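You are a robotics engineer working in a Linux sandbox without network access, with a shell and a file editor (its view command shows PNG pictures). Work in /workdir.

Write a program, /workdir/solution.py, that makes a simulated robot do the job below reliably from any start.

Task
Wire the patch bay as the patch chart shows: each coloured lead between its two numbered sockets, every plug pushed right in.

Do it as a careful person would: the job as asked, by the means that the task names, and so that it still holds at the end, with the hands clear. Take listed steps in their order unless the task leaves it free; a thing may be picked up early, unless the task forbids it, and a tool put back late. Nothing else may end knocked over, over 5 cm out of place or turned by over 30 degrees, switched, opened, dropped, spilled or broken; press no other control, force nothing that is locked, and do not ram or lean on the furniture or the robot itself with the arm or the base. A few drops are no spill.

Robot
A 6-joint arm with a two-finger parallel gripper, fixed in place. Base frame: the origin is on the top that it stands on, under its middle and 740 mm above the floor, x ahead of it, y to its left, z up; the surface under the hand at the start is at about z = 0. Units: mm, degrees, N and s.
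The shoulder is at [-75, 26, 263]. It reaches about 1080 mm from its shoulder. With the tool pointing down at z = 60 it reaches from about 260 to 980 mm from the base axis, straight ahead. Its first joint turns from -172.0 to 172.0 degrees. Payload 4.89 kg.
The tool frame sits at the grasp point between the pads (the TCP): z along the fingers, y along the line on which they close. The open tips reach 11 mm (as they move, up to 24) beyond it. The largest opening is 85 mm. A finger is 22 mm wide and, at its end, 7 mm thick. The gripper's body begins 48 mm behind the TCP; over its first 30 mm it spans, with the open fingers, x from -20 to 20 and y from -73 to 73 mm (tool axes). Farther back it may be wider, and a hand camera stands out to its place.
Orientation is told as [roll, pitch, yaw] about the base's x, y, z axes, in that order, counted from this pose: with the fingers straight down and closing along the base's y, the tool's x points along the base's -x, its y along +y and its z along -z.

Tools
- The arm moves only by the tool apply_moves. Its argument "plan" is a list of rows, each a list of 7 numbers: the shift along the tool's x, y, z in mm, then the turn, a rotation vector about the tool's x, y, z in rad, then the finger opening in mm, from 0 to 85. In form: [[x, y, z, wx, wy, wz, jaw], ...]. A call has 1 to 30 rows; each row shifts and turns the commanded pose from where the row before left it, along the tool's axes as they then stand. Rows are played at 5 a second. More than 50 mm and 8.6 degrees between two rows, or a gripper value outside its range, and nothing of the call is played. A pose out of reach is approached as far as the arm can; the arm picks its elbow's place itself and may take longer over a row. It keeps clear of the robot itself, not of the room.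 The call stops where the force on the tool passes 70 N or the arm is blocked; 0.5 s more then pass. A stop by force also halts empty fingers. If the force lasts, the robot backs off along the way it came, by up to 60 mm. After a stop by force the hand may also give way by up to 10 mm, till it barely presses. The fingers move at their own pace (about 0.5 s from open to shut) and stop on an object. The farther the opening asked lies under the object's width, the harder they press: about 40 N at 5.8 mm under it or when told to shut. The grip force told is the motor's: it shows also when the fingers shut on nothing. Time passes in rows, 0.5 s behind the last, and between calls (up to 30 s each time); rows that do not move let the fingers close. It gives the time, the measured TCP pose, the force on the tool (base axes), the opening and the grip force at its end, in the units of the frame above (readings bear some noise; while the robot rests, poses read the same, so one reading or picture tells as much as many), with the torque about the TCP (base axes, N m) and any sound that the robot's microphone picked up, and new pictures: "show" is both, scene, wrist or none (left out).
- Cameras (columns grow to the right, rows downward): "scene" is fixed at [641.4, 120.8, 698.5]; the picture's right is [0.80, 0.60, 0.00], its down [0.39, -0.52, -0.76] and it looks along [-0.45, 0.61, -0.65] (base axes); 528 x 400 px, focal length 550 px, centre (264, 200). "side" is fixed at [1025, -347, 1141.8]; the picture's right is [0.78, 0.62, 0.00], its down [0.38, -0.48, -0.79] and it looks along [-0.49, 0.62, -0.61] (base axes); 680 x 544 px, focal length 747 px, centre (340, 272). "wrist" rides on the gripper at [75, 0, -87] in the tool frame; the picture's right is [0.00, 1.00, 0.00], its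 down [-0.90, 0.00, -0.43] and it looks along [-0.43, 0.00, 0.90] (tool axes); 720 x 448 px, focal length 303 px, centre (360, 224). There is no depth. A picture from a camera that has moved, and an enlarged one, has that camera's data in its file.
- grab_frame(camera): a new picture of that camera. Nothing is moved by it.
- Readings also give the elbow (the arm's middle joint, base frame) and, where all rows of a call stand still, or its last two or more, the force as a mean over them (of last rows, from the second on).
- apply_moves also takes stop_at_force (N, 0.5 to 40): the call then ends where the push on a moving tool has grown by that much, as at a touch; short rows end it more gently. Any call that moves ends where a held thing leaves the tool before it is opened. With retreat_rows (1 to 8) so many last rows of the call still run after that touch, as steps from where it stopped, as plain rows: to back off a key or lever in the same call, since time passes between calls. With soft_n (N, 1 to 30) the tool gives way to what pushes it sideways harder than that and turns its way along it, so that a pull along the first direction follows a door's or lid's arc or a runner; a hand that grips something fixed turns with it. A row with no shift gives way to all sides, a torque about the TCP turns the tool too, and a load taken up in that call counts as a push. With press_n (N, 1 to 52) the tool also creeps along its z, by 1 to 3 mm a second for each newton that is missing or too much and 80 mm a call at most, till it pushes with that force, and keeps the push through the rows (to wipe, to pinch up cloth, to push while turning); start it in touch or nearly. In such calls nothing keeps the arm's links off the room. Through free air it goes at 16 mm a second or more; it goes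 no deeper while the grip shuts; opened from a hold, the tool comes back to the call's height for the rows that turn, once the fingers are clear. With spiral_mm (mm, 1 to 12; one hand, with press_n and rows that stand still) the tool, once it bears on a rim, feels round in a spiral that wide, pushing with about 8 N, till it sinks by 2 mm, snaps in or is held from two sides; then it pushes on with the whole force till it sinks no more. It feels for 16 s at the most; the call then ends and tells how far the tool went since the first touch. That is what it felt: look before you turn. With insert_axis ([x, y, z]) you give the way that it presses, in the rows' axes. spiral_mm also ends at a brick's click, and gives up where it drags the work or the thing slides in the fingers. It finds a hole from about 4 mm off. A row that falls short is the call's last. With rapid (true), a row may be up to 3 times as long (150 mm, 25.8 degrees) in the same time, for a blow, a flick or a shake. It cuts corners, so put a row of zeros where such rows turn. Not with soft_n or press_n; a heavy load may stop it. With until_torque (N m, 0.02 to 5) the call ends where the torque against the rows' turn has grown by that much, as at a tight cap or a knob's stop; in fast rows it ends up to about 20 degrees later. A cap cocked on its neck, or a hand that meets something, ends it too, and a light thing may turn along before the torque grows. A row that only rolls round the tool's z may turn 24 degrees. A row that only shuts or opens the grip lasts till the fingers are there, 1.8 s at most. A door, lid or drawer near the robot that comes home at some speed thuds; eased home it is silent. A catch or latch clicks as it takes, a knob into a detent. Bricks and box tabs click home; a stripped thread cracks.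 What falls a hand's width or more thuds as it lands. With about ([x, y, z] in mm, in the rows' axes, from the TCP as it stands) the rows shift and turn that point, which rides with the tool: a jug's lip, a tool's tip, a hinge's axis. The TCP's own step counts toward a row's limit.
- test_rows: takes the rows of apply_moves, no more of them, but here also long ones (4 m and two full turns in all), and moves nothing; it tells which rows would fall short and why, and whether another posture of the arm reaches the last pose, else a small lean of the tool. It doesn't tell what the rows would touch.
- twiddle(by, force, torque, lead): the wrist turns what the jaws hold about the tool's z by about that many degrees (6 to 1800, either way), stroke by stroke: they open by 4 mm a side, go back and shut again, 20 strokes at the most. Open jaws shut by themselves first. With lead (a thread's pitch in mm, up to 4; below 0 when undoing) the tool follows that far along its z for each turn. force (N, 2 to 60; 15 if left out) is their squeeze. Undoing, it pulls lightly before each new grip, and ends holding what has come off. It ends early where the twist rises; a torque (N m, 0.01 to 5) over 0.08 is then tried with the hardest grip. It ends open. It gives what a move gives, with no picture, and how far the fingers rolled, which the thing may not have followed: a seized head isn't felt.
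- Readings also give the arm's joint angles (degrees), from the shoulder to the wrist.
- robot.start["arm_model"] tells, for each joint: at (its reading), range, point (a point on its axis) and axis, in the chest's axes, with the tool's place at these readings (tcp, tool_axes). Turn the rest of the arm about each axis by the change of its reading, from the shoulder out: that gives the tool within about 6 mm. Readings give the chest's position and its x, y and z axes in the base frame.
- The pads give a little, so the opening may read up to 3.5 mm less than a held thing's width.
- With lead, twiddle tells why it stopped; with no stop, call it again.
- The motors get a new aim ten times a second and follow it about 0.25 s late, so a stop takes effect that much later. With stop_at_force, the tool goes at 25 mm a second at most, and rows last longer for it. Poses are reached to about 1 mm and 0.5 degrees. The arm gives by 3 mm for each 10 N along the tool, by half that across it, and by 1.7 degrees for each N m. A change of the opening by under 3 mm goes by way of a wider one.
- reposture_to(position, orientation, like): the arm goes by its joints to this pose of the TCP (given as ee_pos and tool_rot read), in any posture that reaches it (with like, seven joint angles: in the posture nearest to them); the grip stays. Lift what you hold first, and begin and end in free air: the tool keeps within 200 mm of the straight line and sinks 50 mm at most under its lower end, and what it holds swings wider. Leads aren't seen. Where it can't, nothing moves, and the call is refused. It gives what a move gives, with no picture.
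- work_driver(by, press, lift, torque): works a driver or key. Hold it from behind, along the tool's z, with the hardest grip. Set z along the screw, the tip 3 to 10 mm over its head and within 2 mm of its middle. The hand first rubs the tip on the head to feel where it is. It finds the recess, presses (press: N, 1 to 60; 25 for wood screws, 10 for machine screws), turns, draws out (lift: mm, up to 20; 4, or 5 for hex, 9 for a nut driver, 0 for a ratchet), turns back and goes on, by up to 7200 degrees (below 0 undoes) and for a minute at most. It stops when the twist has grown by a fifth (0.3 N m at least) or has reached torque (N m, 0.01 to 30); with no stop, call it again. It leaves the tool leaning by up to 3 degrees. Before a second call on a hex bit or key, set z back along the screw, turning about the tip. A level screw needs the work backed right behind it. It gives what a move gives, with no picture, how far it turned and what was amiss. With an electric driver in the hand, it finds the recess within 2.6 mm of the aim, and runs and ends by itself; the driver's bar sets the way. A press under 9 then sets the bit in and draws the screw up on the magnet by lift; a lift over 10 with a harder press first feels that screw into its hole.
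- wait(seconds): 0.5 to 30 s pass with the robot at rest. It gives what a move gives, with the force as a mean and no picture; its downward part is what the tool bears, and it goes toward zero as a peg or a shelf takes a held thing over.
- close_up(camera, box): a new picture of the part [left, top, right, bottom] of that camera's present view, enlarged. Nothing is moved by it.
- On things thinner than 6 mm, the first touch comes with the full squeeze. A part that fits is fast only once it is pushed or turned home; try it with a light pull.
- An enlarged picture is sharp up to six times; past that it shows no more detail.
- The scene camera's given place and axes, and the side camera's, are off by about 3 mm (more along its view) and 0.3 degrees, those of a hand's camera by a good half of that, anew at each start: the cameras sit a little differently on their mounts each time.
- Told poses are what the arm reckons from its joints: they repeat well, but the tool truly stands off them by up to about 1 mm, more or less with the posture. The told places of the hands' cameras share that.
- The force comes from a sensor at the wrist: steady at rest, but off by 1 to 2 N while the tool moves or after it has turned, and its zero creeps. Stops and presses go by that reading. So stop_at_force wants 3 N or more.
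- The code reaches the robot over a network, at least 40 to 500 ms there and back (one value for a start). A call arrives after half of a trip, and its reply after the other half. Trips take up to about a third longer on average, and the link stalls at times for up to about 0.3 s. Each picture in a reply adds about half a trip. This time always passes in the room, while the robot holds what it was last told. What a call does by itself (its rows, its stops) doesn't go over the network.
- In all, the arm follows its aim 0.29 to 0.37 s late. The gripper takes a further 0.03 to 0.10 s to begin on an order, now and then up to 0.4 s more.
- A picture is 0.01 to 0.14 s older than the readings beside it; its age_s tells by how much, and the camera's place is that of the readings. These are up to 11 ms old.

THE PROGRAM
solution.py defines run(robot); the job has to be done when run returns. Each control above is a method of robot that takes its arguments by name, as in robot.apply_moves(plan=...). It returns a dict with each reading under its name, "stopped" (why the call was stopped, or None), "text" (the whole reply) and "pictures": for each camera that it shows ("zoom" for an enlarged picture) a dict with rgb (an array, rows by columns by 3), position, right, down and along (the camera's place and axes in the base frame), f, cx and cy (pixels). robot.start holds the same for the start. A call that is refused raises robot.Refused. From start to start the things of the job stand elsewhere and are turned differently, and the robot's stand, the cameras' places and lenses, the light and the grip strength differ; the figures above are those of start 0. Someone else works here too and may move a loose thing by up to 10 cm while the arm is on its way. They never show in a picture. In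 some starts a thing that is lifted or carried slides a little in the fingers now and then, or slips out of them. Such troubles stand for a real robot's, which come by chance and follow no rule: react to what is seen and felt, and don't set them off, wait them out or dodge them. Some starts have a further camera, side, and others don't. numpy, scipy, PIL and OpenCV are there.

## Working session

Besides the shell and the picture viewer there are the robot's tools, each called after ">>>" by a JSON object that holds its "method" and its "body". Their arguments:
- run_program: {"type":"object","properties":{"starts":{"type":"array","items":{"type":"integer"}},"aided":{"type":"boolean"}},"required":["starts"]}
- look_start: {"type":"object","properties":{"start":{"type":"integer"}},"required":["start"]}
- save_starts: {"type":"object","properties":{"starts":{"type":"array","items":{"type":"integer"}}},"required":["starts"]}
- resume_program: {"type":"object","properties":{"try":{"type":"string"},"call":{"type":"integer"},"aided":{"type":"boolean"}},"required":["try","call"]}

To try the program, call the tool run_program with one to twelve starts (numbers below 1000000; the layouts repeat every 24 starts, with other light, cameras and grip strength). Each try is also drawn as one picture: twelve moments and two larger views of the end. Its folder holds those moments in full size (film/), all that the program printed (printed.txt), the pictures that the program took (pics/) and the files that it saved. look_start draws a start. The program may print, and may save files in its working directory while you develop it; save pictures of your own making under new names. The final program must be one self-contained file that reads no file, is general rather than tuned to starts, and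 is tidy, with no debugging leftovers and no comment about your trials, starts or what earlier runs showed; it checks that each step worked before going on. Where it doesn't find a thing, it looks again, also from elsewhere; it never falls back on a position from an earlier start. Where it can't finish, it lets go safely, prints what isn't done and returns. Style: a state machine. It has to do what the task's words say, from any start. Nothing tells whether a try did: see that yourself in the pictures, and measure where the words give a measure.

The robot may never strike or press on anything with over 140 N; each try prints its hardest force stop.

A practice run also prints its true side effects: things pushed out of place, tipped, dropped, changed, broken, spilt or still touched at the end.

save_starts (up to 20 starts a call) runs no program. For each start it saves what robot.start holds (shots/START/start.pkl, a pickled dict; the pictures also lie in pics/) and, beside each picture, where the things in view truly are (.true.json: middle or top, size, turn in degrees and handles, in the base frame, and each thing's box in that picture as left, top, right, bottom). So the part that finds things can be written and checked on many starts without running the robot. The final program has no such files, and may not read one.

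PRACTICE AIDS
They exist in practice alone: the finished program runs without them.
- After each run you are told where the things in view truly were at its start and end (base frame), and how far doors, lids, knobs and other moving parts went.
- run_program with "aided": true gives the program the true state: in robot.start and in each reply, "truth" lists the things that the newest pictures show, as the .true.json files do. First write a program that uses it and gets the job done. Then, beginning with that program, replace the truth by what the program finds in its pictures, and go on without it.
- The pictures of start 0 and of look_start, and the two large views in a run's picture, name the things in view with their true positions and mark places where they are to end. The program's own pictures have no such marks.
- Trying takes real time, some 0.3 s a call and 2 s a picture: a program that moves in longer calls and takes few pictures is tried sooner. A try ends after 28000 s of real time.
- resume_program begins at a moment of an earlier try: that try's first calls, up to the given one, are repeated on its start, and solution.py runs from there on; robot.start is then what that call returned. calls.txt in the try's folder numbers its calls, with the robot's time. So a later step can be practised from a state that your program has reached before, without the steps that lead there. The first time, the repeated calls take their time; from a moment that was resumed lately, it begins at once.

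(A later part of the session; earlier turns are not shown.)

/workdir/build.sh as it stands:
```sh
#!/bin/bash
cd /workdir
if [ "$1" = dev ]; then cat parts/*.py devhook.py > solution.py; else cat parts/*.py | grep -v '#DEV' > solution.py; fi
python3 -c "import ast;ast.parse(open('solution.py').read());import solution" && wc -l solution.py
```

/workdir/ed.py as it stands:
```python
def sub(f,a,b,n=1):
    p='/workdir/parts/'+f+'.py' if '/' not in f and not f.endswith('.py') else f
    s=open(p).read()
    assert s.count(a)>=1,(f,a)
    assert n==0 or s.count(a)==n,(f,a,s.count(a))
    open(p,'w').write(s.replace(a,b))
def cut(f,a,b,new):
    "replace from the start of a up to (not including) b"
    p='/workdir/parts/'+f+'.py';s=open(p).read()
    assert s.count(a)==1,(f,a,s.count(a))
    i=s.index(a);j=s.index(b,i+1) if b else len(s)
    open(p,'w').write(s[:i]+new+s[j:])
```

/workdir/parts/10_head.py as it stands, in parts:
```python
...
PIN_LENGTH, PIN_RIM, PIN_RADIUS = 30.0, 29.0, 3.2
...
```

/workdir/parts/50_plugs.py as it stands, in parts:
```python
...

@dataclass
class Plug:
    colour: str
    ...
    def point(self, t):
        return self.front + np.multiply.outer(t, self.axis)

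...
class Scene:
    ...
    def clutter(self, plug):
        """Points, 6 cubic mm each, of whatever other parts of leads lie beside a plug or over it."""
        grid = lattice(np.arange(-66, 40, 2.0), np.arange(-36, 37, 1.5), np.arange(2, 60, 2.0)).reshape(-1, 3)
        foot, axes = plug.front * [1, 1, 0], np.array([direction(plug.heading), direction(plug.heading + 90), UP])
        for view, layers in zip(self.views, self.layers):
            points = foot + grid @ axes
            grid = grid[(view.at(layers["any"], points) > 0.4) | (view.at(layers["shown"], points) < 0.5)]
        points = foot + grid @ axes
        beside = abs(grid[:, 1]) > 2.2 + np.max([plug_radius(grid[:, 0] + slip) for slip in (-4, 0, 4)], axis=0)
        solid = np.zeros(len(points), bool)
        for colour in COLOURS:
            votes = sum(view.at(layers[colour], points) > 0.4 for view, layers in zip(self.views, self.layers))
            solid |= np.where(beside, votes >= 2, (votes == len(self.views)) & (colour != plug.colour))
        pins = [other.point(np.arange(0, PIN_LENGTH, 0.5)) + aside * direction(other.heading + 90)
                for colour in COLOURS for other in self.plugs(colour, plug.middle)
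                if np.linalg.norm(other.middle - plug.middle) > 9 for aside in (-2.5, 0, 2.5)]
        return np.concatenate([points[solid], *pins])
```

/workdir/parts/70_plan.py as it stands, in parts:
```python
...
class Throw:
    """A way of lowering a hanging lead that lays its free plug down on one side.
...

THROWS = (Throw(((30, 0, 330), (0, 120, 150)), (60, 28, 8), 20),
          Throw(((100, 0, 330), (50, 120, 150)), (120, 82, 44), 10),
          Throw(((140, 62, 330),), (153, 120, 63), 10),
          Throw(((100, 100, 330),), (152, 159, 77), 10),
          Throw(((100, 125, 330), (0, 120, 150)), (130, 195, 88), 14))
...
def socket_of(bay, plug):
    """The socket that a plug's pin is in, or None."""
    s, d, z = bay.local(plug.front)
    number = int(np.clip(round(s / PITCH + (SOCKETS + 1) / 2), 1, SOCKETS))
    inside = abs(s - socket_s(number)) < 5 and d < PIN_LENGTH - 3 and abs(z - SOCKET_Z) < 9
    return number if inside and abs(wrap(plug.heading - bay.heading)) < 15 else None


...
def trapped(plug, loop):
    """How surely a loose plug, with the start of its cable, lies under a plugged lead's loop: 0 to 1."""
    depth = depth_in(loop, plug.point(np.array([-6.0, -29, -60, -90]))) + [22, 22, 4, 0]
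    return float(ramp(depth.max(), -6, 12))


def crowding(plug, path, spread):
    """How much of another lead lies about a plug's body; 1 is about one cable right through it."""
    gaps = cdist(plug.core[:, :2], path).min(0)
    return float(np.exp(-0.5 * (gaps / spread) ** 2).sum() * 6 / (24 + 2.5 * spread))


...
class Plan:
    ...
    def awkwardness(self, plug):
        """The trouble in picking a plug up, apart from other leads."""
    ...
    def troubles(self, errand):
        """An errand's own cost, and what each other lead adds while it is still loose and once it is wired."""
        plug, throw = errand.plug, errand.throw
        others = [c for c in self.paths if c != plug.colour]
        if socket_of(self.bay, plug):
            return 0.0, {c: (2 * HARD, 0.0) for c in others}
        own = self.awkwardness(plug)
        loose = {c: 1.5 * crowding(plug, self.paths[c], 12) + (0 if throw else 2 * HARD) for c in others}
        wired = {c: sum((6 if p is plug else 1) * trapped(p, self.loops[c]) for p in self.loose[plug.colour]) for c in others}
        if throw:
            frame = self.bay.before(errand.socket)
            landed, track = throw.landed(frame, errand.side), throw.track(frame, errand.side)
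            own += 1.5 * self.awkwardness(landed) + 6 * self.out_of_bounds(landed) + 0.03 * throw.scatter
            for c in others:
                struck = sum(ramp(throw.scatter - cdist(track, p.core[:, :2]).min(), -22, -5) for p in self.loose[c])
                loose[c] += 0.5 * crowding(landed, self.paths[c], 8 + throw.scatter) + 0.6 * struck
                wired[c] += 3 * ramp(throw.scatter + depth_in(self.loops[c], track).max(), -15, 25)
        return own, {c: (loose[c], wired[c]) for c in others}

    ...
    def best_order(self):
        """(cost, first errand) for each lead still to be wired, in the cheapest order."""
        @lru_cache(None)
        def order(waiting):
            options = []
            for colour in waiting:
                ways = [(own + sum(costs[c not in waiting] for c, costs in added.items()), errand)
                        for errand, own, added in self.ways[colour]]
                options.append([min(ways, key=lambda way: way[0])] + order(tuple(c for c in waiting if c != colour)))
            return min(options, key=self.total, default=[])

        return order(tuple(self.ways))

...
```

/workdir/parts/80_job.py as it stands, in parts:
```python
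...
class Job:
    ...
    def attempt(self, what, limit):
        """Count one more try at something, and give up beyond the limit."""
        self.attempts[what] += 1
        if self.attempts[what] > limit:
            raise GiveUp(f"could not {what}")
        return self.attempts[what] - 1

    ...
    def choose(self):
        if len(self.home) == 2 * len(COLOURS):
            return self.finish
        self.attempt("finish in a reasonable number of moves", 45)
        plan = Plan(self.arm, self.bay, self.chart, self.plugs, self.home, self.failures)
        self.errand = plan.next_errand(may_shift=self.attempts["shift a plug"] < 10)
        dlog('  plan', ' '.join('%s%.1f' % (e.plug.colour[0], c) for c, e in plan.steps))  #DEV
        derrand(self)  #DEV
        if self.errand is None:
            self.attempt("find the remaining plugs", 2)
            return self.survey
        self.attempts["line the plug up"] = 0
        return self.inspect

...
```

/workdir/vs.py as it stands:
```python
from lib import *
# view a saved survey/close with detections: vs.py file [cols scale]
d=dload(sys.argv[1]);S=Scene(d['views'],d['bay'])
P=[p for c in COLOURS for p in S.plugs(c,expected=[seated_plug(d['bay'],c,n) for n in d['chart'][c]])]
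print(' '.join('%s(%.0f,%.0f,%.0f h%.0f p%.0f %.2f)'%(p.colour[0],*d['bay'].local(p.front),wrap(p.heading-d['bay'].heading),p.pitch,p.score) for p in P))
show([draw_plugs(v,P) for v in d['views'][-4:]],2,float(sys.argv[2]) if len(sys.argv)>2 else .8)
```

>>> {"method": "run_program", "body": {"starts": [0,1,2,3]}}

```text
start 0: the program ran to its end; ended at 898 s after 556 calls; force stops 0; side effects: none; picture: runs/011_start0/film.png
truly, at the start (base frame, mm): green patch lead middle [158.0, 341.0, 3.0]; green patch plug middle [55.0, 383.0, 7.0], turned 57.0 degrees; green patch plug middle [78.0, 419.0, 7.0], turned 57.0 degrees; red patch lead middle [294.0, 481.0, 3.0]; red patch plug middle [183.0, 484.0, 7.0], turned 77.0 degrees; red patch plug middle [192.0, 525.0, 7.0], turned 77.0 degrees; white patch lead middle [255.0, 626.0, 3.0]; white patch plug middle [150.0, 590.0, 7.0], turned 98.0 degrees; white patch plug middle [144.0, 631.0, 7.0], turned 98.0 degrees; yellow patch lead middle [277.0, 701.0, 3.0]; yellow patch plug middle [168.0, 678.0, 7.0], turned 91.0 degrees; yellow patch plug middle [167.0, 720.0, 7.0], turned 91.0 degrees; orange patch lead middle [264.0, 762.0, 3.0]; orange patch plug middle [153.0, 761.0, 7.0], turned 80.0 degrees; orange patch plug middle [160.0, 803.0, 7.0], turned 80.0 degrees; blue patch lead middle [250.0, 893.0, 3.0]
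truly, at the end (base frame, mm): green patch lead middle [159.0, 700.0, 19.0]; green patch plug middle [52.0, 676.0, 30.0], turned 90.0 degrees; green patch plug middle [52.0, 732.0, 30.0], turned 89.0 degrees; red patch lead middle [157.0, 564.0, 16.0]; red patch plug middle [52.0, 508.0, 30.0], turned 90.0 degrees; red patch plug middle [51.0, 620.0, 30.0], turned 90.0 degrees; white patch lead middle [159.0, 843.0, 16.0]; white patch plug middle [51.0, 816.0, 30.0], turned 90.0 degrees; white patch plug middle [51.0, 872.0, 30.0], turned 90.0 degrees; yellow patch lead middle [155.0, 623.0, 18.0]; yellow patch plug middle [51.0, 564.0, 30.0], turned 91.0 degrees; yellow patch plug middle [51.0, 648.0, 30.0], turned 90.0 degrees; orange patch lead middle [153.0, 709.0, 21.0]; orange patch plug middle [51.0, 704.0, 30.0], turned 90.0 degrees; orange patch plug middle [51.0, 760.0, 30.0], turned 90.0 degrees; blue patch lead middle [160.0, 565.0, 21.0]
All leads are plugged in as the chart shows.

start 1: the program ran to its end; ended at 2020 s after 997 calls; force stops 0; side effects: none; picture: runs/011_start1/film.png
truly, at the start (base frame, mm): green patch lead middle [251.0, 445.0, 3.0]; green patch plug middle [148.0, 404.0, 7.0], turned 101.0 degrees; green patch plug middle [140.0, 446.0, 7.0], turned 101.0 degrees; red patch lead middle [300.0, 536.0, 3.0]; red patch plug middle [194.0, 502.0, 7.0], turned 97.0 degrees; red patch plug middle [189.0, 544.0, 7.0], turned 97.0 degrees; white patch lead middle [282.0, 640.0, 3.0]; white patch plug middle [172.0, 636.0, 7.0], turned 83.0 degrees; white patch plug middle [177.0, 678.0, 7.0], turned 79.0 degrees; yellow patch lead middle [259.0, 711.0, 3.0]; yellow patch plug middle [148.0, 728.0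, 7.0], turned 71.0 degrees; yellow patch plug middle [164.0, 767.0, 7.0], turned 70.0 degrees; orange patch lead middle [262.0, 781.0, 5.0]; orange patch plug middle [158.0, 820.0, 10.0], turned -106.0 degrees; orange patch plug middle [194.0, 855.0, 7.0], turned -147.0 degrees; blue patch lead middle [226.0, 934.0, 3.0]
truly, at the end (base frame, mm): green patch lead middle [168.0, 716.0, 20.0]; green patch plug middle [58.0, 694.0, 30.0], turned 87.0 degrees; green patch plug middle [62.0, 750.0, 30.0], turned 87.0 degrees; red patch lead middle [200.0, 528.0, 15.0]; red patch plug middle [49.0, 526.0, 30.0], turned 88.0 degrees; red patch plug middle [262.0, 660.0, 7.0], turned -10.0 degrees; white patch lead middle [175.0, 863.0, 17.0]; white patch plug middle [66.0, 834.0, 30.0], turned 86.0 degrees; white patch plug middle [69.0, 890.0, 30.0], turned 87.0 degrees; yellow patch lead middle [119.0, 561.0, 9.0]; yellow patch plug middle [82.0, 537.0, 7.0], turned -53.0 degrees; yellow patch plug middle [57.0, 666.0, 30.0], turned 87.0 degrees; orange patch lead middle [145.0, 779.0, 28.0]; orange patch plug middle [63.0, 778.0, 30.0], turned -94.0 degrees; orange patch plug middle [60.0, 722.0, 30.0], turned -92.0 degrees; blue patch lead middle [194.0, 546.0, 11.0]
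Stopped: could not finish in a reasonable number of moves. Not plugged in: red 5, yellow 3, blue 4.

start 2: the program ran to its end; ended at 2194 s after 1108 calls; force stops 0; side effects: none; picture: runs/011_start2/film.png
truly, at the start (base frame, mm): green patch lead middle [258.0, -218.0, 3.0]; green patch plug middle [271.0, -107.0, 7.0], turned -17.0 degrees; green patch plug middle [311.0, -120.0, 7.0], turned -17.0 degrees; red patch lead middle [450.0, -203.0, 3.0]; red patch plug middle [388.0, -111.0, 7.0], turned 23.0 degrees; red patch plug middle [426.0, -95.0, 7.0], turned 23.0 degrees; white patch lead middle [567.0, -224.0, 3.0]; white patch plug middle [495.0, -140.0, 7.0], turned 29.0 degrees; white patch plug middle [531.0, -119.0, 7.0], turned 29.0 degrees; yellow patch lead middle [686.0, -238.0, 3.0]; yellow patch plug middle [620.0, -149.0, 7.0], turned 26.0 degrees; yellow patch plug middle [657.0, -131.0, 7.0], turned 26.0 degrees; orange patch lead middle [797.0, -189.0, 3.0]; orange patch plug middle [727.0, -103.0, 7.0], turned 28.0 degrees; orange patch plug middle [764.0, -83.0, 7.0], turned 28.0 degrees; blue patch lead middle [923.0, -142.0, 3.0]
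truly, at the end (base frame, mm): green patch lead middle [657.0, -144.0, 12.0]; green patch plug middle [548.0, -130.0, 7.0], turned 60.0 degrees; green patch plug middle [637.0, -14.0, 30.0], turned -1.0 degrees; red patch lead middle [468.0, -119.0, 19.0]; red patch plug middle [414.0, -14.0, 30.0], turned 0.0 degrees; red patch plug middle [525.0, -14.0, 30.0], turned 0.0 degrees; white patch lead middle [750.0, -122.0, 16.0]; white patch plug middle [722.0, -15.0, 30.0], turned 0.0 degrees; white patch plug middle [778.0, -15.0, 30.0], turned 0.0 degrees; yellow patch lead middle [451.0, -149.0, 13.0]; yellow patch plug middle [469.0, -14.0, 30.0], turned 0.0 degrees; yellow patch plug middle [572.0, -172.0, 7.0], turned -81.0 degrees; orange patch lead middle [634.0, -122.0, 17.0]; orange patch plug middle [609.0, -14.0, 30.0], turned 0.0 degrees; orange patch plug middle [665.0, -14.0, 30.0], turned -1.0 degrees; blue patch lead middle [468.0, -121.0, 16.0]
Stopped: could not finish in a reasonable number of moves. Not plugged in: yellow 6, green 7.

start 3: the program ran to its end; ended at 1866 s after 1191 calls; force stops 0; side effects: none; picture: runs/011_start3/film.png
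truly, at the start (base frame, mm): green patch lead middle [235.0, 438.0, 3.0]; green patch plug middle [124.0, 430.0, 7.0], turned 83.0 degrees; green patch plug middle [129.0, 472.0, 7.0], turned 83.0 degrees; red patch lead middle [234.0, 552.0, 3.0]; red patch plug middle [124.0, 535.0, 7.0], turned 88.0 degrees; red patch plug middle [125.0, 577.0, 7.0], turned 88.0 degrees; white patch lead middle [285.0, 656.0, 3.0]; white patch plug middle [176.0, 639.0, 7.0], turned 88.0 degrees; white patch plug middle [177.0, 681.0, 7.0], turned 88.0 degrees; yellow patch lead middle [271.0, 774.0, 5.0]; yellow patch plug middle [185.0, 708.0, 7.0], turned 116.0 degrees; yellow patch plug middle [160.0, 747.0, 7.0], turned 111.0 degrees; orange patch lead middle [238.0, 779.0, 5.0]; orange patch plug middle [128.0, 807.0, 7.0], turned 66.0 degrees; orange patch plug middle [152.0, 848.0, 7.0], turned 63.0 degrees; blue patch lead middle [280.0, 897.0, 3.0]
truly, at the end (base frame, mm): green patch lead middle [203.0, 673.0, 18.0]; green patch plug middle [50.0, 634.0, 30.0], turned 85.0 degrees; green patch plug middle [218.0, 790.0, 7.0], turned 75.0 degrees; red patch lead middle [145.0, 512.0, 19.0]; red patch plug middle [34.0, 467.0, 30.0], turned 85.0 degrees; red patch plug middle [45.0, 578.0, 30.0], turned 84.0 degrees; white patch lead middle [221.0, 799.0, 10.0]; white patch plug middle [276.0, 658.0, 7.0], turned -172.0 degrees; white patch plug middle [70.0, 829.0, 30.0], turned 84.0 degrees; yellow patch lead middle [138.0, 585.0, 23.0]; yellow patch plug middle [40.0, 523.0, 30.0], turned 85.0 degrees; yellow patch plug middle [48.0, 606.0, 30.0], turned 84.0 degrees; orange patch lead middle [160.0, 666.0, 20.0]; orange patch plug middle [54.0, 662.0,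 30.0], turned 85.0 degrees; orange patch plug middle [59.0, 718.0, 30.0], turned 84.0 degrees; blue patch lead middle [147.0, 512.0, 17.0]
Stopped: could not finish in a reasonable number of moves. Not plugged in: green 7, green 9, white 12.
```

```bash
cd /workdir && cat > lg.py <<'E'
import sys,re,os
N=int(os.environ.get('N',99))
for r in sys.argv[1:]:
    print('==',r);line='';out=[]
    for l in open(r+'/log.txt'):
        l=re.sub(r' +',' ',l.strip()).replace('[ ','[').replace(' ]',']').replace("'",'')
        if l.startswith('CHOOSE'): out.append(line);line='c'+l.split('call=')[1]
        elif l.startswith('errand'): line+=' '+l[8:-1].replace(', None','').replace(', ',' ')
        elif l.startswith('saved') and 'close' in l: line+=' '+l[6:10]
        elif l.startswith('grasp'):
            g=float(l.split('cost ')[1].split()[0]);line+=(' G%.1f'%g)*(g>.3)+('' if '(0, 0)' in l else l[6:l.index(')')+1])
        elif l.startswith('down short') and float(l.split()[2])>2: line+=' short'+l.split()[2]
        elif l.startswith('width'): line+='' if abs(float(l[6:])-14)<1 else ' W'+l[6:]
        elif l.startswith('gauge2'): p=float(l.split()[-2][:-1]);line+=(' pit%.0f'%p)*(abs(p)>1.5)
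        elif l.startswith('gauge') and float(l.split()[-1])<.5: line+=' BADGAUGE'+l.split()[-1]
        elif l.startswith('half') and 'stopped' in l: line+=' '+l[:l.index('stopped')]
        elif l.startswith('push'): line+=' snap' if 'snap' in l else ' P'+l.split('] [')[1].split()[1]
        elif l.startswith('!!!'): line+=' '+l[2:60]
        elif l.startswith('FIND_BAY'): line+=' FB'
        elif l.endswith('MISSING'): line+=' M'
        elif l.startswith(('END','Trace')): line+=' '+l
    out.append(line)
    if os.environ.get('Q'): out=[re.sub(r'^c\d+ (.)\(.*?\) (\d+)( T\d)?(>\(.*?\))? d\d+( G[01]\.\d)? snap$',r'\1\2\3;@',o) for o in out]
    print('\n'.join(out[:N]).replace('@\n',' '))
E
N=15 python3 lg.py runs/011_start[0123]
```

```text
== runs/011_start0
 FB
c26 w(-101,99 h8 0.74) 12 T0>(186,28 h-8) d005 snap
c64 r(-204,132 h-14) 1 T1>(-62,82 h-44) d009 snap
c101 r(-57,91 h-47) shift[20. 0. 1.] d013
c122 y(-12,118 h1) 3 T4>(4,195 h-88) d015 snap
c159 b(222,91 h-21) 2 T2>(-1,120 h-63) d019 snap
c196 o(72,102 h-11) 8 T1>(134,82 h-44) d023 snap
c233 g(-304,5 h-33) 7 T1>(106,82 h-44) d027 ! stop: stopped in row 5: the held thing left the tool; th ! put back 0.0 stopped in row 5: the held thing left the t
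c253 g(-312,14 h-32) 7 T1>(106,82 h-44) d029 snap
c291 r(-36,91 h-51) 5 d033 snap
c326 b(-0,137 h-69) 4 d037 G7.8
c332 b(-0,137 h-69) shift[-35. -0. 1.] d038 G1.4 W6.4
c353 b(-35,139 h-68 p-3) 4 d040 G1.0 snap
c387 y(10,157 h-76) 6 d044 G0.4 snap
c422 w(212,33 h-20) 14 d048 snap
== runs/011_start1
 FB
c26 y(66,102 h-17) 6 T1>(-162,82 h44) d005 snap
c64 y(-164,90 h42) shift[-55. 0. 0.] d009 G0.5
c85 y(-213,95 h61 0.72) shift[-35. 0. 1.] d011 G0.4 short5.99
c103 y(-219,91 h60) shift[-35. 0. 1.] d013 short4.49
c124 o(119,93,10 h-13 p5) 10 T0>(10,28 h8) d015 snap
c161 w(-23,121 h-12) 14 T1>(62,82 h44) d019 snap
c199 y(-214,94 h61 0.59) shift[-35. 0. 1.] d023
c220 r(-188,151 h29) 5 T1>(-190,82 h44) d025 G6.1
c226 r(-202,151 h12) 1 T1>(-62,82 h-44) d026 G15.8
c232 b(250,45 h-17) 2 T3>(-2,159 h-77) d027 G0.7(0, -8) snap
c269 g(-299,105 h12) 7 T4>(116,195 h-88) d031 G1.6 short5.59
c287 g(-277,99 h24) 9 T1>(-78,82 h44) d033 G1.2 snap
c324 r(-202,151 h12) 1 T0>(-122,28 h-8) d037 G15.5 short13.39
c342 r(-186,152 h27) 5 T1>(-190,82 h44) d039 G8.7 short6.79
== runs/011_start2
 FB
c26 o(166,70 h29) shift[55. -0. 0.] d005
c47 w(-66,105 h29 0.74) 14 T1>(62,82 h44) d007 snap
c85 w(59,83 h44) shift[35. -0. 0.] d011 G0.7
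c106 r(-209,98 h23) 1 T1>(-62,82 h-44) d013 snap
c146 r(-60,88 h-46) shift[20. 35. 1.] d017
c167 w(85,71 h39) shift[20. -0. -0.] d019
c188 r(-35,122 h-63) shift[20. 35. 1.] d021
c209 b(252,45 h30) 2 T1>(-34,82 h-44) d023 G0.7 snap
c246 y(23,136 h26) 3 T2>(27,120 h-63) d027 G0.4 snap
c283 g(-284,107 h-16 0.73) 9 T0>(-18,28 h8) d031(0, 4) snap
c331 o(143,82 h25) 8 T4>(144,195 h-88) d035 snap M
c376 b(-32,82 h-46) 4 d040 snap
c410 g(-55,105 h58 p-6 0.71) shift[35. -0. -0.] d044 short12.55
c430 g(-56,105 h58 p-6 0.71) shift[35. 0. -0.] d046 short6.6 M
== runs/011_start3
 FB
c26 o(210,80 h-21) shift[20. 0. 0.] d005
c47 r(-106,83 h4) 1 T1>(-62,82 h-44) d007 snap
c84 r(-47,108 h-54) shift[20. 35. 1.] d011
c105 r(-27,149 h-72 p4) shift[-0. 35. 1.] d013
c126 y(70,128 h32) 3 T1>(-6,82 h-44) d015 snap
c163 y(0,91 h-48) shift[-35. 35. 1.] d019
c184 w(45,121 h3) 14 T1>(62,82 h44) d021 snap
c221 o(164,62 h-9) 8 T1>(134,82 h-44) d025 snap
c258 g(-209,93 h-2 0.70) 7 T3>(138,159 h-77) d029 G2.6 short3.89 snap ! no longer home 7 []
c295 y(2,115 h-60) shift[-35. 35. 2.] d033 G4.3 short9.65
c313 y(8,114 h-66 p4) shift[55. -0. 2.] d035 G1.6 W6.1
c334 b(307,98 h-30) 2 T1>(-34,82 h-44) d037(0, -8) snap
c372 b(-30,97 h-47) 4 d041 snap
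c407 y(64,115 h-71) 6 d045 snap
```

```bash
cd /workdir && python3 - <<'E'
from ed import *
cut('70_plan','''        if socket_of(self.bay, plug):
            return 0.0''','        if throw:','''        if socket_of(self.bay, plug):
            return 0.0, {}
        own = self.awkwardness(plug)
        loose = {c: 1.5 * crowding(plug, self.paths[c], 12) for c in others}
        wired = {c: sum((6 if p is plug else 1) * trapped(p, self.loops[c]) for p in self.loose[plug.colour]) for c in others}
''')
sub('70_plan','''            for colour in waiting:
''','''            begun = [c for c in waiting if self.ways[c][0][0].throw is None]
            for colour in begun or waiting:
''')
sub('70_plan','''in the cheapest order."""''','''in the cheapest order; begun leads come first."""''')
E
python3 vs.py runs/011_start1/d011_close.pkl .7
```

```text
r(-199,145,6 h11 p-1 0.98) r(-179,145,7 h22 p2 0.97) y(-219,91,6 h60 p-1 0.99) g(-259,94,6 h14 p-1 0.81) g(-301,110,4 h16 p-5 0.58)
```

View /workdir/tmp/a.png

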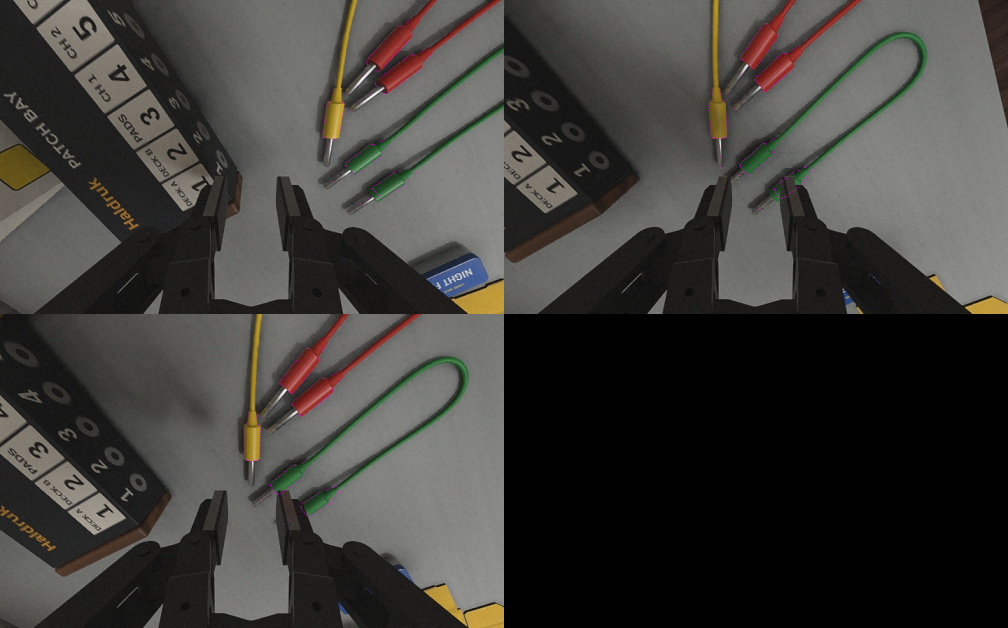

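```bash
cd /workdir && python3 - <<'E'
from ed import *
sub('50_plugs','''other.point(np.arange(0, PIN_LENGTH, 0.5))''','''other.point(np.arange(0, PIN_LENGTH + 1.5, 0.25))''')
sub('50_plugs','for aside in (-2.5, 0, 2.5)]','for aside in np.linspace(-3.5, 3.5, 5)]')
E
cat > land.py <<'E'
import sys,re,collections,numpy as np
R=collections.defaultdict(list)
for r in sys.argv[1:]:
    cur=None
    for l in open(r+'/log.txt'):
        m=re.search(r"errand \('(.)\(.*?\)', (\d+), None, 'T(\d)>\((-?\d+),",l)
        if m: cur=[m[1],int(m[2]),m[3],int(m[4]),0]
        elif 'errand' in l: cur=None
        elif cur and 'snap' in l: cur[4]=1
        elif cur and cur[4] and re.search(r' %s%d:'%(cur[0],cur[1]),l):
            m=re.search(r' %s\((-?\d+),(-?\d+)(,\d+)? h(-?\d+)'%cur[0],l)
            if m:
                s=(cur[1]-7.5)*28;sd=np.sign(cur[3]-s)
                R[cur[2],'RL'[int(sd<0)]].append('(%d,%s%s,%d)'%(sd*(int(m[1])-s),m[2],(m[3] or '').replace(',','z'),-sd*int(m[4])))
            cur=None
for k in sorted(R): print(*k,' '.join(R[k]))
E
python3 land.py runs/011*; ./build.sh dev; ls runs/011_start0 | grep -v pkl
```

```text
0 L (-107,67,-58) (67,87z13,35)
0 R (82,30,15)
1 L (122,90,42) (112,96z11,28) (129,94,44) (123,83,44) (120,92,43)
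1 R (125,91,47) (138,107,52) (121,80,41) (122,88,46) (136,105,54) (135,108,54) (126,91,48) (125,84,45) (124,97,47)
2 R (153,137,68) (151,164,78)
3 R (149,155,72)
4 R (140,174,82) (140,174,78) (144,192,84)
1564 solution.py
calls.txt
film
film.png
log.txt
pics
printed.txt
solution.py
```

View /workdir/runs/011_start0/film.png

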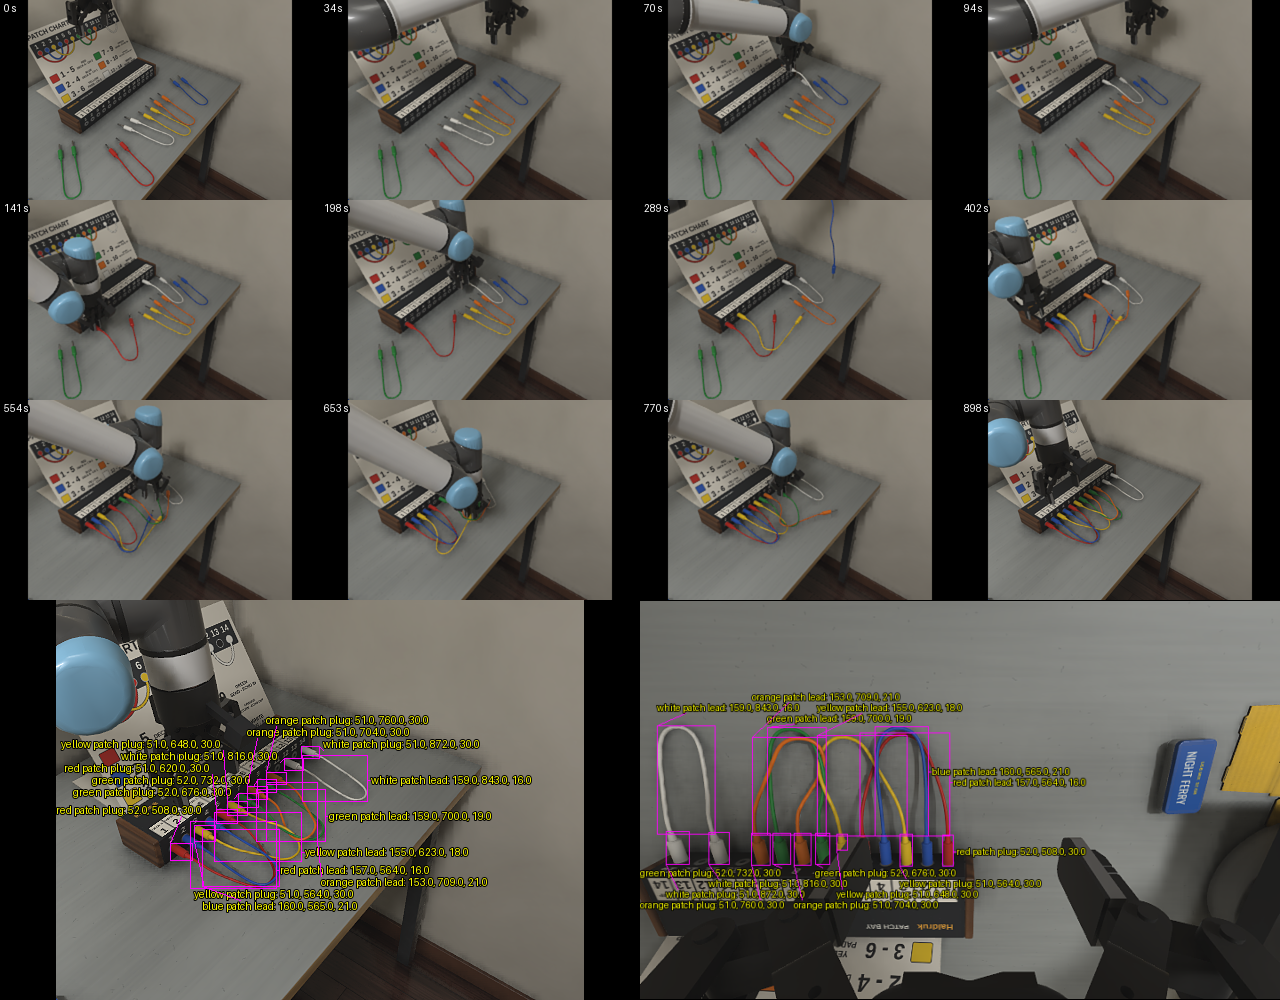

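```bash
cd /workdir && python3 - <<'E'
from ed import *
cut('70_plan','THROWS = (','@dataclass\nclass Errand','''THROWS = (Throw(((30, 0, 330), (0, 120, 150)), (72, 32, 12), 20),
          Throw(((100, 0, 330), (50, 120, 150)), (126, 92, 47), 10),
          Throw(((140, 50, 330),), (152, 128, 65), 12),
          Throw(((100, 100, 330),), (150, 158, 75), 10),
          Throw(((90, 135, 330), (0, 120, 150)), (138, 186, 84), 12))


''')
sub('80_job','moves", 45)','moves", 45)\n        self.attempt("dev limit", 26)  #DEV')
E
./build.sh dev
```

```text
1565 solution.py
```

>>> {"method": "run_program", "body": {"starts": [1,2,3,4,5,6]}}

```text
start 1: the program ran to its end; ended at 972 s after 488 calls; force stops 0; side effects: none; picture: runs/012_start1/film.png
truly, at the start (base frame, mm): green patch lead middle [251.0, 445.0, 3.0]; green patch plug middle [148.0, 404.0, 7.0], turned 101.0 degrees; green patch plug middle [140.0, 446.0, 7.0], turned 101.0 degrees; red patch lead middle [300.0, 536.0, 3.0]; red patch plug middle [194.0, 502.0, 7.0], turned 97.0 degrees; red patch plug middle [189.0, 544.0, 7.0], turned 97.0 degrees; white patch lead middle [282.0, 640.0, 3.0]; white patch plug middle [172.0, 636.0, 7.0], turned 83.0 degrees; white patch plug middle [177.0, 678.0, 7.0], turned 79.0 degrees; yellow patch lead middle [259.0, 711.0, 3.0]; yellow patch plug middle [148.0, 728.0, 7.0], turned 71.0 degrees; yellow patch plug middle [164.0, 767.0, 7.0], turned 70.0 degrees; orange patch lead middle [262.0, 781.0, 5.0]; orange patch plug middle [158.0, 820.0, 10.0], turned -106.0 degrees; orange patch plug middle [194.0, 855.0, 7.0], turned -147.0 degrees; blue patch lead middle [226.0, 934.0, 3.0]
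truly, at the end (base frame, mm): green patch lead middle [168.0, 715.0, 19.0]; green patch plug middle [59.0, 694.0, 30.0], turned 87.0 degrees; green patch plug middle [61.0, 750.0, 30.0], turned 87.0 degrees; red patch lead middle [158.0, 577.0, 18.0]; red patch plug middle [49.0, 526.0, 30.0], turned 87.0 degrees; red patch plug middle [55.0, 638.0, 30.0], turned 87.0 degrees; white patch lead middle [175.0, 856.0, 16.0]; white patch plug middle [66.0, 834.0, 30.0], turned 87.0 degrees; white patch plug middle [69.0, 890.0, 30.0], turned 87.0 degrees; yellow patch lead middle [161.0, 617.0, 16.0]; yellow patch plug middle [52.0, 582.0, 30.0], turned 87.0 degrees; yellow patch plug middle [57.0, 666.0, 30.0], turned 86.0 degrees; orange patch lead middle [169.0, 743.0, 20.0]; orange patch plug middle [63.0, 778.0, 30.0], turned -93.0 degrees; orange patch plug middle [60.0, 722.0, 30.0], turned -93.0 degrees; blue patch lead middle [160.0, 574.0, 20.0]
All leads are plugged in as the chart shows.

start 2: the program ran to its end; ended at 1200 s after 767 calls; force stops 0; side effects: none; picture: runs/012_start2/film.png
truly, at the start (base frame, mm): green patch lead middle [258.0, -218.0, 3.0]; green patch plug middle [271.0, -107.0, 7.0], turned -17.0 degrees; green patch plug middle [311.0, -120.0, 7.0], turned -17.0 degrees; red patch lead middle [450.0, -203.0, 3.0]; red patch plug middle [388.0, -111.0, 7.0], turned 23.0 degrees; red patch plug middle [426.0, -95.0, 7.0], turned 23.0 degrees; white patch lead middle [567.0, -224.0, 3.0]; white patch plug middle [495.0, -140.0, 7.0], turned 29.0 degrees; white patch plug middle [531.0, -119.0, 7.0], turned 29.0 degrees; yellow patch lead middle [686.0, -238.0, 3.0]; yellow patch plug middle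 [620.0, -149.0, 7.0], turned 26.0 degrees; yellow patch plug middle [657.0, -131.0, 7.0], turned 26.0 degrees; orange patch lead middle [797.0, -189.0, 3.0]; orange patch plug middle [727.0, -103.0, 7.0], turned 28.0 degrees; orange patch plug middle [764.0, -83.0, 7.0], turned 28.0 degrees; blue patch lead middle [923.0, -142.0, 3.0]
truly, at the end (base frame, mm): green patch lead middle [619.0, -121.0, 20.0]; green patch plug middle [582.0, -14.0, 30.0], turned 0.0 degrees; green patch plug middle [638.0, -14.0, 30.0], turned 0.0 degrees; red patch lead middle [469.0, -119.0, 16.0]; red patch plug middle [414.0, -13.0, 30.0], turned 0.0 degrees; red patch plug middle [526.0, -14.0, 30.0], turned 0.0 degrees; white patch lead middle [749.0, -122.0, 16.0]; white patch plug middle [722.0, -14.0, 30.0], turned 0.0 degrees; white patch plug middle [778.0, -15.0, 30.0], turned 0.0 degrees; yellow patch lead middle [511.0, -121.0, 18.0]; yellow patch plug middle [470.0, -14.0, 30.0], turned 0.0 degrees; yellow patch plug middle [553.0, -14.0, 30.0], turned -1.0 degrees; orange patch lead middle [629.0, -121.0, 17.0]; orange patch plug middle [610.0, -14.0, 30.0], turned 0.0 degrees; orange patch plug middle [666.0, -14.0, 30.0], turned 0.0 degrees; blue patch lead middle [468.0, -122.0, 19.0]
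Stopped: could not dev limit. Not plugged in: green 7.

start 3: the program ran to its end; ended at 906 s after 519 calls; force stops 0; side effects: none; picture: runs/012_start3/film.png
truly, at the start (base frame, mm): green patch lead middle [235.0, 438.0, 3.0]; green patch plug middle [124.0, 430.0, 7.0], turned 83.0 degrees; green patch plug middle [129.0, 472.0, 7.0], turned 83.0 degrees; red patch lead middle [234.0, 552.0, 3.0]; red patch plug middle [124.0, 535.0, 7.0], turned 88.0 degrees; red patch plug middle [125.0, 577.0, 7.0], turned 88.0 degrees; white patch lead middle [285.0, 656.0, 3.0]; white patch plug middle [176.0, 639.0, 7.0], turned 88.0 degrees; white patch plug middle [177.0, 681.0, 7.0], turned 88.0 degrees; yellow patch lead middle [271.0, 774.0, 5.0]; yellow patch plug middle [185.0, 708.0, 7.0], turned 116.0 degrees; yellow patch plug middle [160.0, 747.0, 7.0], turned 111.0 degrees; orange patch lead middle [238.0, 779.0, 5.0]; orange patch plug middle [128.0, 807.0, 7.0], turned 66.0 degrees; orange patch plug middle [152.0, 848.0, 7.0], turned 63.0 degrees; blue patch lead middle [280.0, 897.0, 3.0]
truly, at the end (base frame, mm): green patch lead middle [161.0, 651.0, 17.0]; green patch plug middle [51.0, 634.0, 30.0], turned 84.0 degrees; green patch plug middle [57.0, 690.0, 30.0], turned 85.0 degrees; red patch lead middle [145.0, 511.0, 17.0]; red patch plug middle [34.0, 467.0, 30.0], turned 85.0 degrees; red patch plug middle [45.0, 578.0, 30.0], turned 84.0 degrees; white patch lead middle [174.0, 791.0, 16.0]; white patch plug middle [65.0, 773.0, 30.0], turned 84.0 degrees; white patch plug middle [70.0, 829.0, 30.0], turned 84.0 degrees; yellow patch lead middle [150.0, 551.0, 17.0]; yellow patch plug middle [40.0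, 523.0, 30.0], turned 84.0 degrees; yellow patch plug middle [48.0, 606.0, 30.0], turned 84.0 degrees; orange patch lead middle [164.0, 680.0, 16.0]; orange patch plug middle [54.0, 662.0, 30.0], turned 84.0 degrees; orange patch plug middle [59.0, 718.0, 30.0], turned 85.0 degrees; blue patch lead middle [148.0, 510.0, 20.0]
All leads are plugged in as the chart shows.

start 4: the program ran to its end; ended at 777 s after 513 calls; force stops 0; side effects: none; picture: runs/012_start4/film.png
truly, at the start (base frame, mm): green patch lead middle [225.0, -184.0, 3.0]; green patch plug middle [270.0, -82.0, 7.0], turned -34.0 degrees; green patch plug middle [304.0, -106.0, 7.0], turned -34.0 degrees; red patch lead middle [465.0, -237.0, 3.0]; red patch plug middle [426.0, -135.0, 7.0], turned 11.0 degrees; red patch plug middle [464.0, -125.0, 7.0], turned 8.0 degrees; white patch lead middle [559.0, -256.0, 3.0]; white patch plug middle [529.0, -151.0, 7.0], turned 5.0 degrees; white patch plug middle [560.0, -144.0, 7.0], turned 8.0 degrees; yellow patch lead middle [643.0, -292.0, 4.0]; yellow patch plug middle [615.0, -184.0, 7.0], turned 5.0 degrees; yellow patch plug middle [658.0, -182.0, 7.0], turned 2.0 degrees; orange patch lead middle [671.0, -196.0, 3.0]; orange patch plug middle [632.0, -92.0, 7.0], turned 10.0 degrees; orange patch plug middle [674.0, -85.0, 7.0], turned 10.0 degrees; blue patch lead middle [836.0, -250.0, 3.0]
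truly, at the end (base frame, mm): green patch lead middle [618.0, -127.0, 20.0]; green patch plug middle [583.0, -19.0, 30.0], turned 0.0 degrees; green patch plug middle [638.0, -20.0, 30.0], turned -1.0 degrees; red patch lead middle [469.0, -123.0, 16.0]; red patch plug middle [414.0, -17.0, 30.0], turned -1.0 degrees; red patch plug middle [526.0, -18.0, 30.0], turned -1.0 degrees; white patch lead middle [748.0, -129.0, 16.0]; white patch plug middle [722.0, -21.0, 30.0], turned -1.0 degrees; white patch plug middle [778.0, -21.0, 30.0], turned -1.0 degrees; yellow patch lead middle [510.0, -126.0, 20.0]; yellow patch plug middle [470.0, -18.0, 30.0], turned -1.0 degrees; yellow patch plug middle [554.0, -19.0, 30.0], turned -1.0 degrees; orange patch lead middle [629.0, -126.0, 17.0]; orange patch plug middle [611.0, -19.0, 30.0], turned 0.0 degrees; orange patch plug middle [666.0, -20.0, 30.0], turned -1.0 degrees; blue patch lead middle [469.0, -125.0, 18.0]
All leads are plugged in as the chart shows.

start 5: the program ran to its end; ended at 790 s after 464 calls; force stops 0; side effects: none; picture: runs/012_start5/film.png
truly, at the start (base frame, mm): green patch lead middle [278.0, 446.0, 3.0]; green patch plug middle [171.0, 417.0, 7.0], turned 94.0 degrees; green patch plug middle [168.0, 459.0, 7.0], turned 94.0 degrees; red patch lead middle [238.0, 566.0, 3.0]; red patch plug middle [145.0, 506.0, 7.0], turned 112.0 degrees; red patch plug middle [129.0, 545.0, 7.0], turned 112.0 degrees; white patch lead middle [263.0, 644.0, 3.0]; white patch plug middle [163.0, 597.0, 7.0], turned 104.0 degrees; white patch plug middle [152.0, 638.0, 7.0], turned 104.0 degrees; yellow patch lead middle [294.0, 720.0, 3.0]; yellow patch plug middle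 [184.0, 708.0, 7.0], turned 85.0 degrees; yellow patch plug middle [187.0, 750.0, 7.0], turned 85.0 degrees; orange patch lead middle [114.0, 880.0, 3.0]; orange patch plug middle [8.0, 911.0, 7.0], turned 63.0 degrees; orange patch plug middle [27.0, 948.0, 7.0], turned 63.0 degrees; blue patch lead middle [315.0, 912.0, 3.0]
truly, at the end (base frame, mm): green patch lead middle [116.0, 662.0, 36.0]; green patch plug middle [62.0, 638.0, 30.0], turned 91.0 degrees; green patch plug middle [61.0, 694.0, 30.0], turned 92.0 degrees; red patch lead middle [169.0, 528.0, 16.0]; red patch plug middle [65.0, 470.0, 30.0], turned 91.0 degrees; red patch plug middle [63.0, 582.0, 30.0], turned 91.0 degrees; white patch lead middle [166.0, 808.0, 16.0]; white patch plug middle [59.0, 778.0, 30.0], turned 91.0 degrees; white patch plug middle [58.0, 834.0, 30.0], turned 91.0 degrees; yellow patch lead middle [171.0, 570.0, 19.0]; yellow patch plug middle [64.0, 526.0, 30.0], turned 91.0 degrees; yellow patch plug middle [62.0, 609.0, 30.0], turned 91.0 degrees; orange patch lead middle [169.0, 696.0, 19.0]; orange patch plug middle [61.0, 666.0, 30.0], turned 91.0 degrees; orange patch plug middle [60.0, 722.0, 30.0], turned 91.0 degrees; blue patch lead middle [172.0, 526.0, 20.0]
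All leads are plugged in as the chart shows.

start 6: the program ran to its end; ended at 1061 s after 820 calls; force stops 0; side effects: none; picture: runs/012_start6/film.png
truly, at the start (base frame, mm): green patch lead middle [299.0, -211.0, 3.0]; green patch plug middle [267.0, -105.0, 7.0], turned 6.0 degrees; green patch plug middle [308.0, -100.0, 7.0], turned 6.0 degrees; red patch lead middle [415.0, -220.0, 3.0]; red patch plug middle [363.0, -122.0, 7.0], turned 17.0 degrees; red patch plug middle [404.0, -109.0, 7.0], turned 17.0 degrees; white patch lead middle [487.0, -197.0, 3.0]; white patch plug middle [458.0, -90.0, 7.0], turned 4.0 degrees; white patch plug middle [500.0, -86.0, 7.0], turned 4.0 degrees; yellow patch lead middle [660.0, -208.0, 3.0]; yellow patch plug middle [639.0, -99.0, 7.0], turned 0.0 degrees; yellow patch plug middle [681.0, -99.0, 7.0], turned 0.0 degrees; orange patch lead middle [868.0, -112.0, 3.0]; orange patch plug middle [813.0, -16.0, 7.0], turned 19.0 degrees; orange patch plug middle [853.0, -2.0, 7.0], turned 19.0 degrees; blue patch lead middle [787.0, -297.0, 3.0]
truly, at the end (base frame, mm): green patch lead middle [301.0, -232.0, 4.0]; green patch plug middle [266.0, -105.0, 7.0], turned 4.0 degrees; green patch plug middle [431.0, -197.0, 7.0], turned -65.0 degrees; red patch lead middle [430.0, -71.0, 26.0]; red patch plug middle [367.0, -17.0, 30.0], turned -2.0 degrees; red patch plug middle [478.0, -21.0, 30.0], turned -3.0 degrees; white patch lead middle [698.0, -137.0, 16.0]; white patch plug middle [674.0, -28.0, 30.0], turned -2.0 degrees; white patch plug middle [730.0, -30.0, 30.0], turned -2.0 degrees; yellow patch lead middle [460.0, -128.0, 20.0]; yellow patch plug middle [422.0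, -19.0, 30.0], turned -2.0 degrees; yellow patch plug middle [506.0, -22.0, 30.0], turned -2.0 degrees; orange patch lead middle [868.0, -112.0, 3.0]; orange patch plug middle [813.0, -16.0, 7.0], turned 19.0 degrees; orange patch plug middle [853.0, -2.0, 7.0], turned 19.0 degrees; blue patch lead middle [420.0, -127.0, 17.0]
Stopped: could not dev limit. Not plugged in: orange 8, orange 10, green 7, green 9.
```

```bash
cd /workdir && cp -r parts tmp/parts_v2
Q=1 python3 lg.py runs/012*; python3 land.py runs/012*
```

```text
== runs/012_start1
 FB
y3 T3; y6; o10 T0; c136 o(186,84 h-67) 8 d017 ! put back 14.5 None
c168 o(211,56 h-41 p-9) 8 d020(0, -4) snap
w14 T0; w12; r5 T1; r1; c345 b(250,45 h-16) 2 T4>(-16,186 h-84) d040 G0.6(4, -8) pit-4 snap
b4; g7 T4; g9; c488 END t=1056 cpu=93
== runs/012_start2
 FB
c26 o(166,70 h30) shift[55. 35. -0.] d005
w12 T0; w14; r1 T1; r5; y3 T1; y6; b2 T3; b4; o10 T0; o8; c408 g(-324,95 h-16) 7 T4>(124,186 h-84) d047 G5.2(0, 12)
c443 g(-284,107 h-16) 9 T0>(-30,32 h12) d048(0, 4) snap
c490 g(-16,35 h12 p-4) 7 d052 G0.5 snap ! no longer home 7 []
c525 g(-16,-8,14 h1 p5 0.56) 7 d056
c537 g(-14,0,30 h1 0.58) 7 d058 G1.1 P9.2 P11.7 P15.6 P19.8
c561 g(-15,-7,16 h-0 p6 0.57) 7 d060 M
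c580 g(-14,0,31 h-0) 7 d063 G1.1 short2.15 P10.4 P13.1 P16.9 P20.8
c604 g(-7,47,30 h-163 0.56) 7 d065
c616 g(-15,0,30 h1 0.62) 7 d067 G1.1 P10.7 P13.3 P17.4 P21.6
c640 g(-15,0,30 h1 0.61) 7 d069 G1.0 P9.8 P10.5 P14.2 P18.3 M
c671 g(-15,0,31 h0) 7 d072 G1.1 P10.2 P12.6 P16.3 P20.6
c695 g(-15,-5,19 h1 p6 0.58) 7 d074 G1.1 short2.1 P10.4 P10.8 P15.1 P19.6
c719 g(-8,44,31 h-165 0.57) shift[0. 35. -24.] d076
c731 g(-15,0,30 h1 0.58) 7 d078 G1.1 P9.5 P9.8 P14.1 P18.4
c755 g(-7,47,30 h-164 0.56) shift[-0. 35. -23.] d080
c767 END t=1299 cpu=159
== runs/012_start3
 FB
c26 o(211,80 h-21) shift[20. -0. 0.] d005
r1 T1; r5; y3 T4; c156 y(-4,228 h-94 p4) 6 d019 snap M
w14 T1; w12; c268 b(307,98 h-30) 2 T3>(-4,158 h-75) d032(0, -8) snap M M
c311 b(-6,169 h-80) 4 d037 half [0.6 -9.8 -0.7] [0.9 0.2 -2.1]  snap M M
c351 o(230,80 h-19) 10 T0>(-2,32 h12) d042 snap M M
c394 o(14,32 h-1) 8 d047 snap M M
g7 T4; c472 g(129,201 h-91) 9 d056 half [0.1 -2.3 -1.] [1. 1.9 -2.8]  snap
c519 END t=1108 cpu=151
== runs/012_start4
 FB
w12 T0; w14; r1 T1; r5; b2 T1; b4; y3 T3; y6; o10 T0; o8; c384 g(-324,68 h-35) 7 T4>(124,186 h-84) d045 G5.4(-4, 12)
c423 g(-291,91,3 h-27 p-12 0.73) 9 T0>(-30,32 h12) d046(0, 8) snap
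g7; c513 END t=896 cpu=100
== runs/012_start5
 FB
w14 T0; w12; r1 T1; r5; y3 T1; y6; c243 b(253,148 h-12 p-5) 2 T3>(-4,158 h-75) d029(0, -4) snap
b4; g7 T0; g9; c387 o(262,-47 h-28 0.73) 8 T4>(152,186 h-84) d045
c393 o(300,-28 h-28) 10 T0>(-2,32 h12) d046 G0.4(0, -8) snap
c430 o(-22,44 h17) 8 d050 G2.9 snap
c464 END t=934 cpu=98
== runs/012_start6
 FB
w12 T1; w14; r1 T1; r5; b2 T1; c226 b(-67,41 h-21) shift[35. -0. 0.] d025 G3.4 short5.15 W3.1
c246 b(-69,31 h-18) shift[35. 35. 0.] d027 G3.5 W8.1
c267 b(-57,39 h-24 0.75) shift[35. -0. 1.] d029 G3.9
c288 b(-59,38 h-23) shift[35. -0. 0.] d031 G3.8
c309 b(-59,38 h-23) shift[35. -0. 0.] d033 G3.7
c330 b(-60,37 h-22) shift[35. -0. 1.] d035 G3.9
c351 b(-57,37 h-23) shift[35. -0. 0.] d037 G3.8
c372 b(-59,36 h-22) shift[35. -0. 0.] d039 G3.9
c393 b(-59,36 h-23) shift[35. -0. -0.] d041 G4.0
c414 b(-58,35 h-22) shift[35. -0. 0.] d043 G3.8
c435 b(-59,35 h-22) shift[35. 0. 0.] d045 G3.9
c456 b(-59,34 h-22) 4 d047 G4.0 half [0.3 -11.4 -0.6] [-0.9 6.1 0.4]  P19.2 P19.4 P19.1 P19.6
c494 b(-98,4,30 h0 p-3 0.69) 4 d051 G5.0
c501 b(-98,4,30 h0 p-3 0.69) 4 d052 G4.8 P17.2 P18.4 P19.6 P21.1
c526 b(-98,5,31 h0 0.73) 4 d054 G5.2 P17.8 P17.3 P14.6 P13.2
c552 b(-98,4,31 h1 0.71) 4 d056 G5.1 short2.67 P12.5 P13. snap
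y3 T1; c616 y(17,107 h-54) 6 d062 half [0.5 -3.2 -0.7] [-0.4 -0.3 -2.4]  snap
c664 g(-279,92 h8) 7 T0>(58,32 h-12) d068 G1.9(8, 8) ! stop: stopped in row 12: the arm was blocked; the comman ! put back 13.9 stopped in row 12: the arm was blocked; th
c724 g(-280,92 h6) 7 T0>(58,32 h-12) d070 G2.4(8, 8)
c772 g(-280,92 h6) 7 T0>(58,32 h-12) d072 G2.2(8, 8)
c820 END t=1222 cpu=129
0 L (-116,84,-67) (86,41,17) (39,29,-7) (58,35,12) (56,31,-1) (71,30,12) (55,29,11) (96,50,26) (92,44,17)
0 R (76,33,12) (94,44,23) (77,36,16)
1 L (123,90,46) (141,111,55)
1 R (123,89,47) (144,110,57) (118,83,43) (139,109,57) (135,104,54) (123,87,45) (122,85,45) (132,74,43) (132,110,56) (87,41,21) (143,107,54)
3 R (148,153,69) (160,171,82) (148,169,81) (148,169,74) (148,167,79)
4 R (129,213,96) (144,200,91) (122,228,94) (143,201,91)
```

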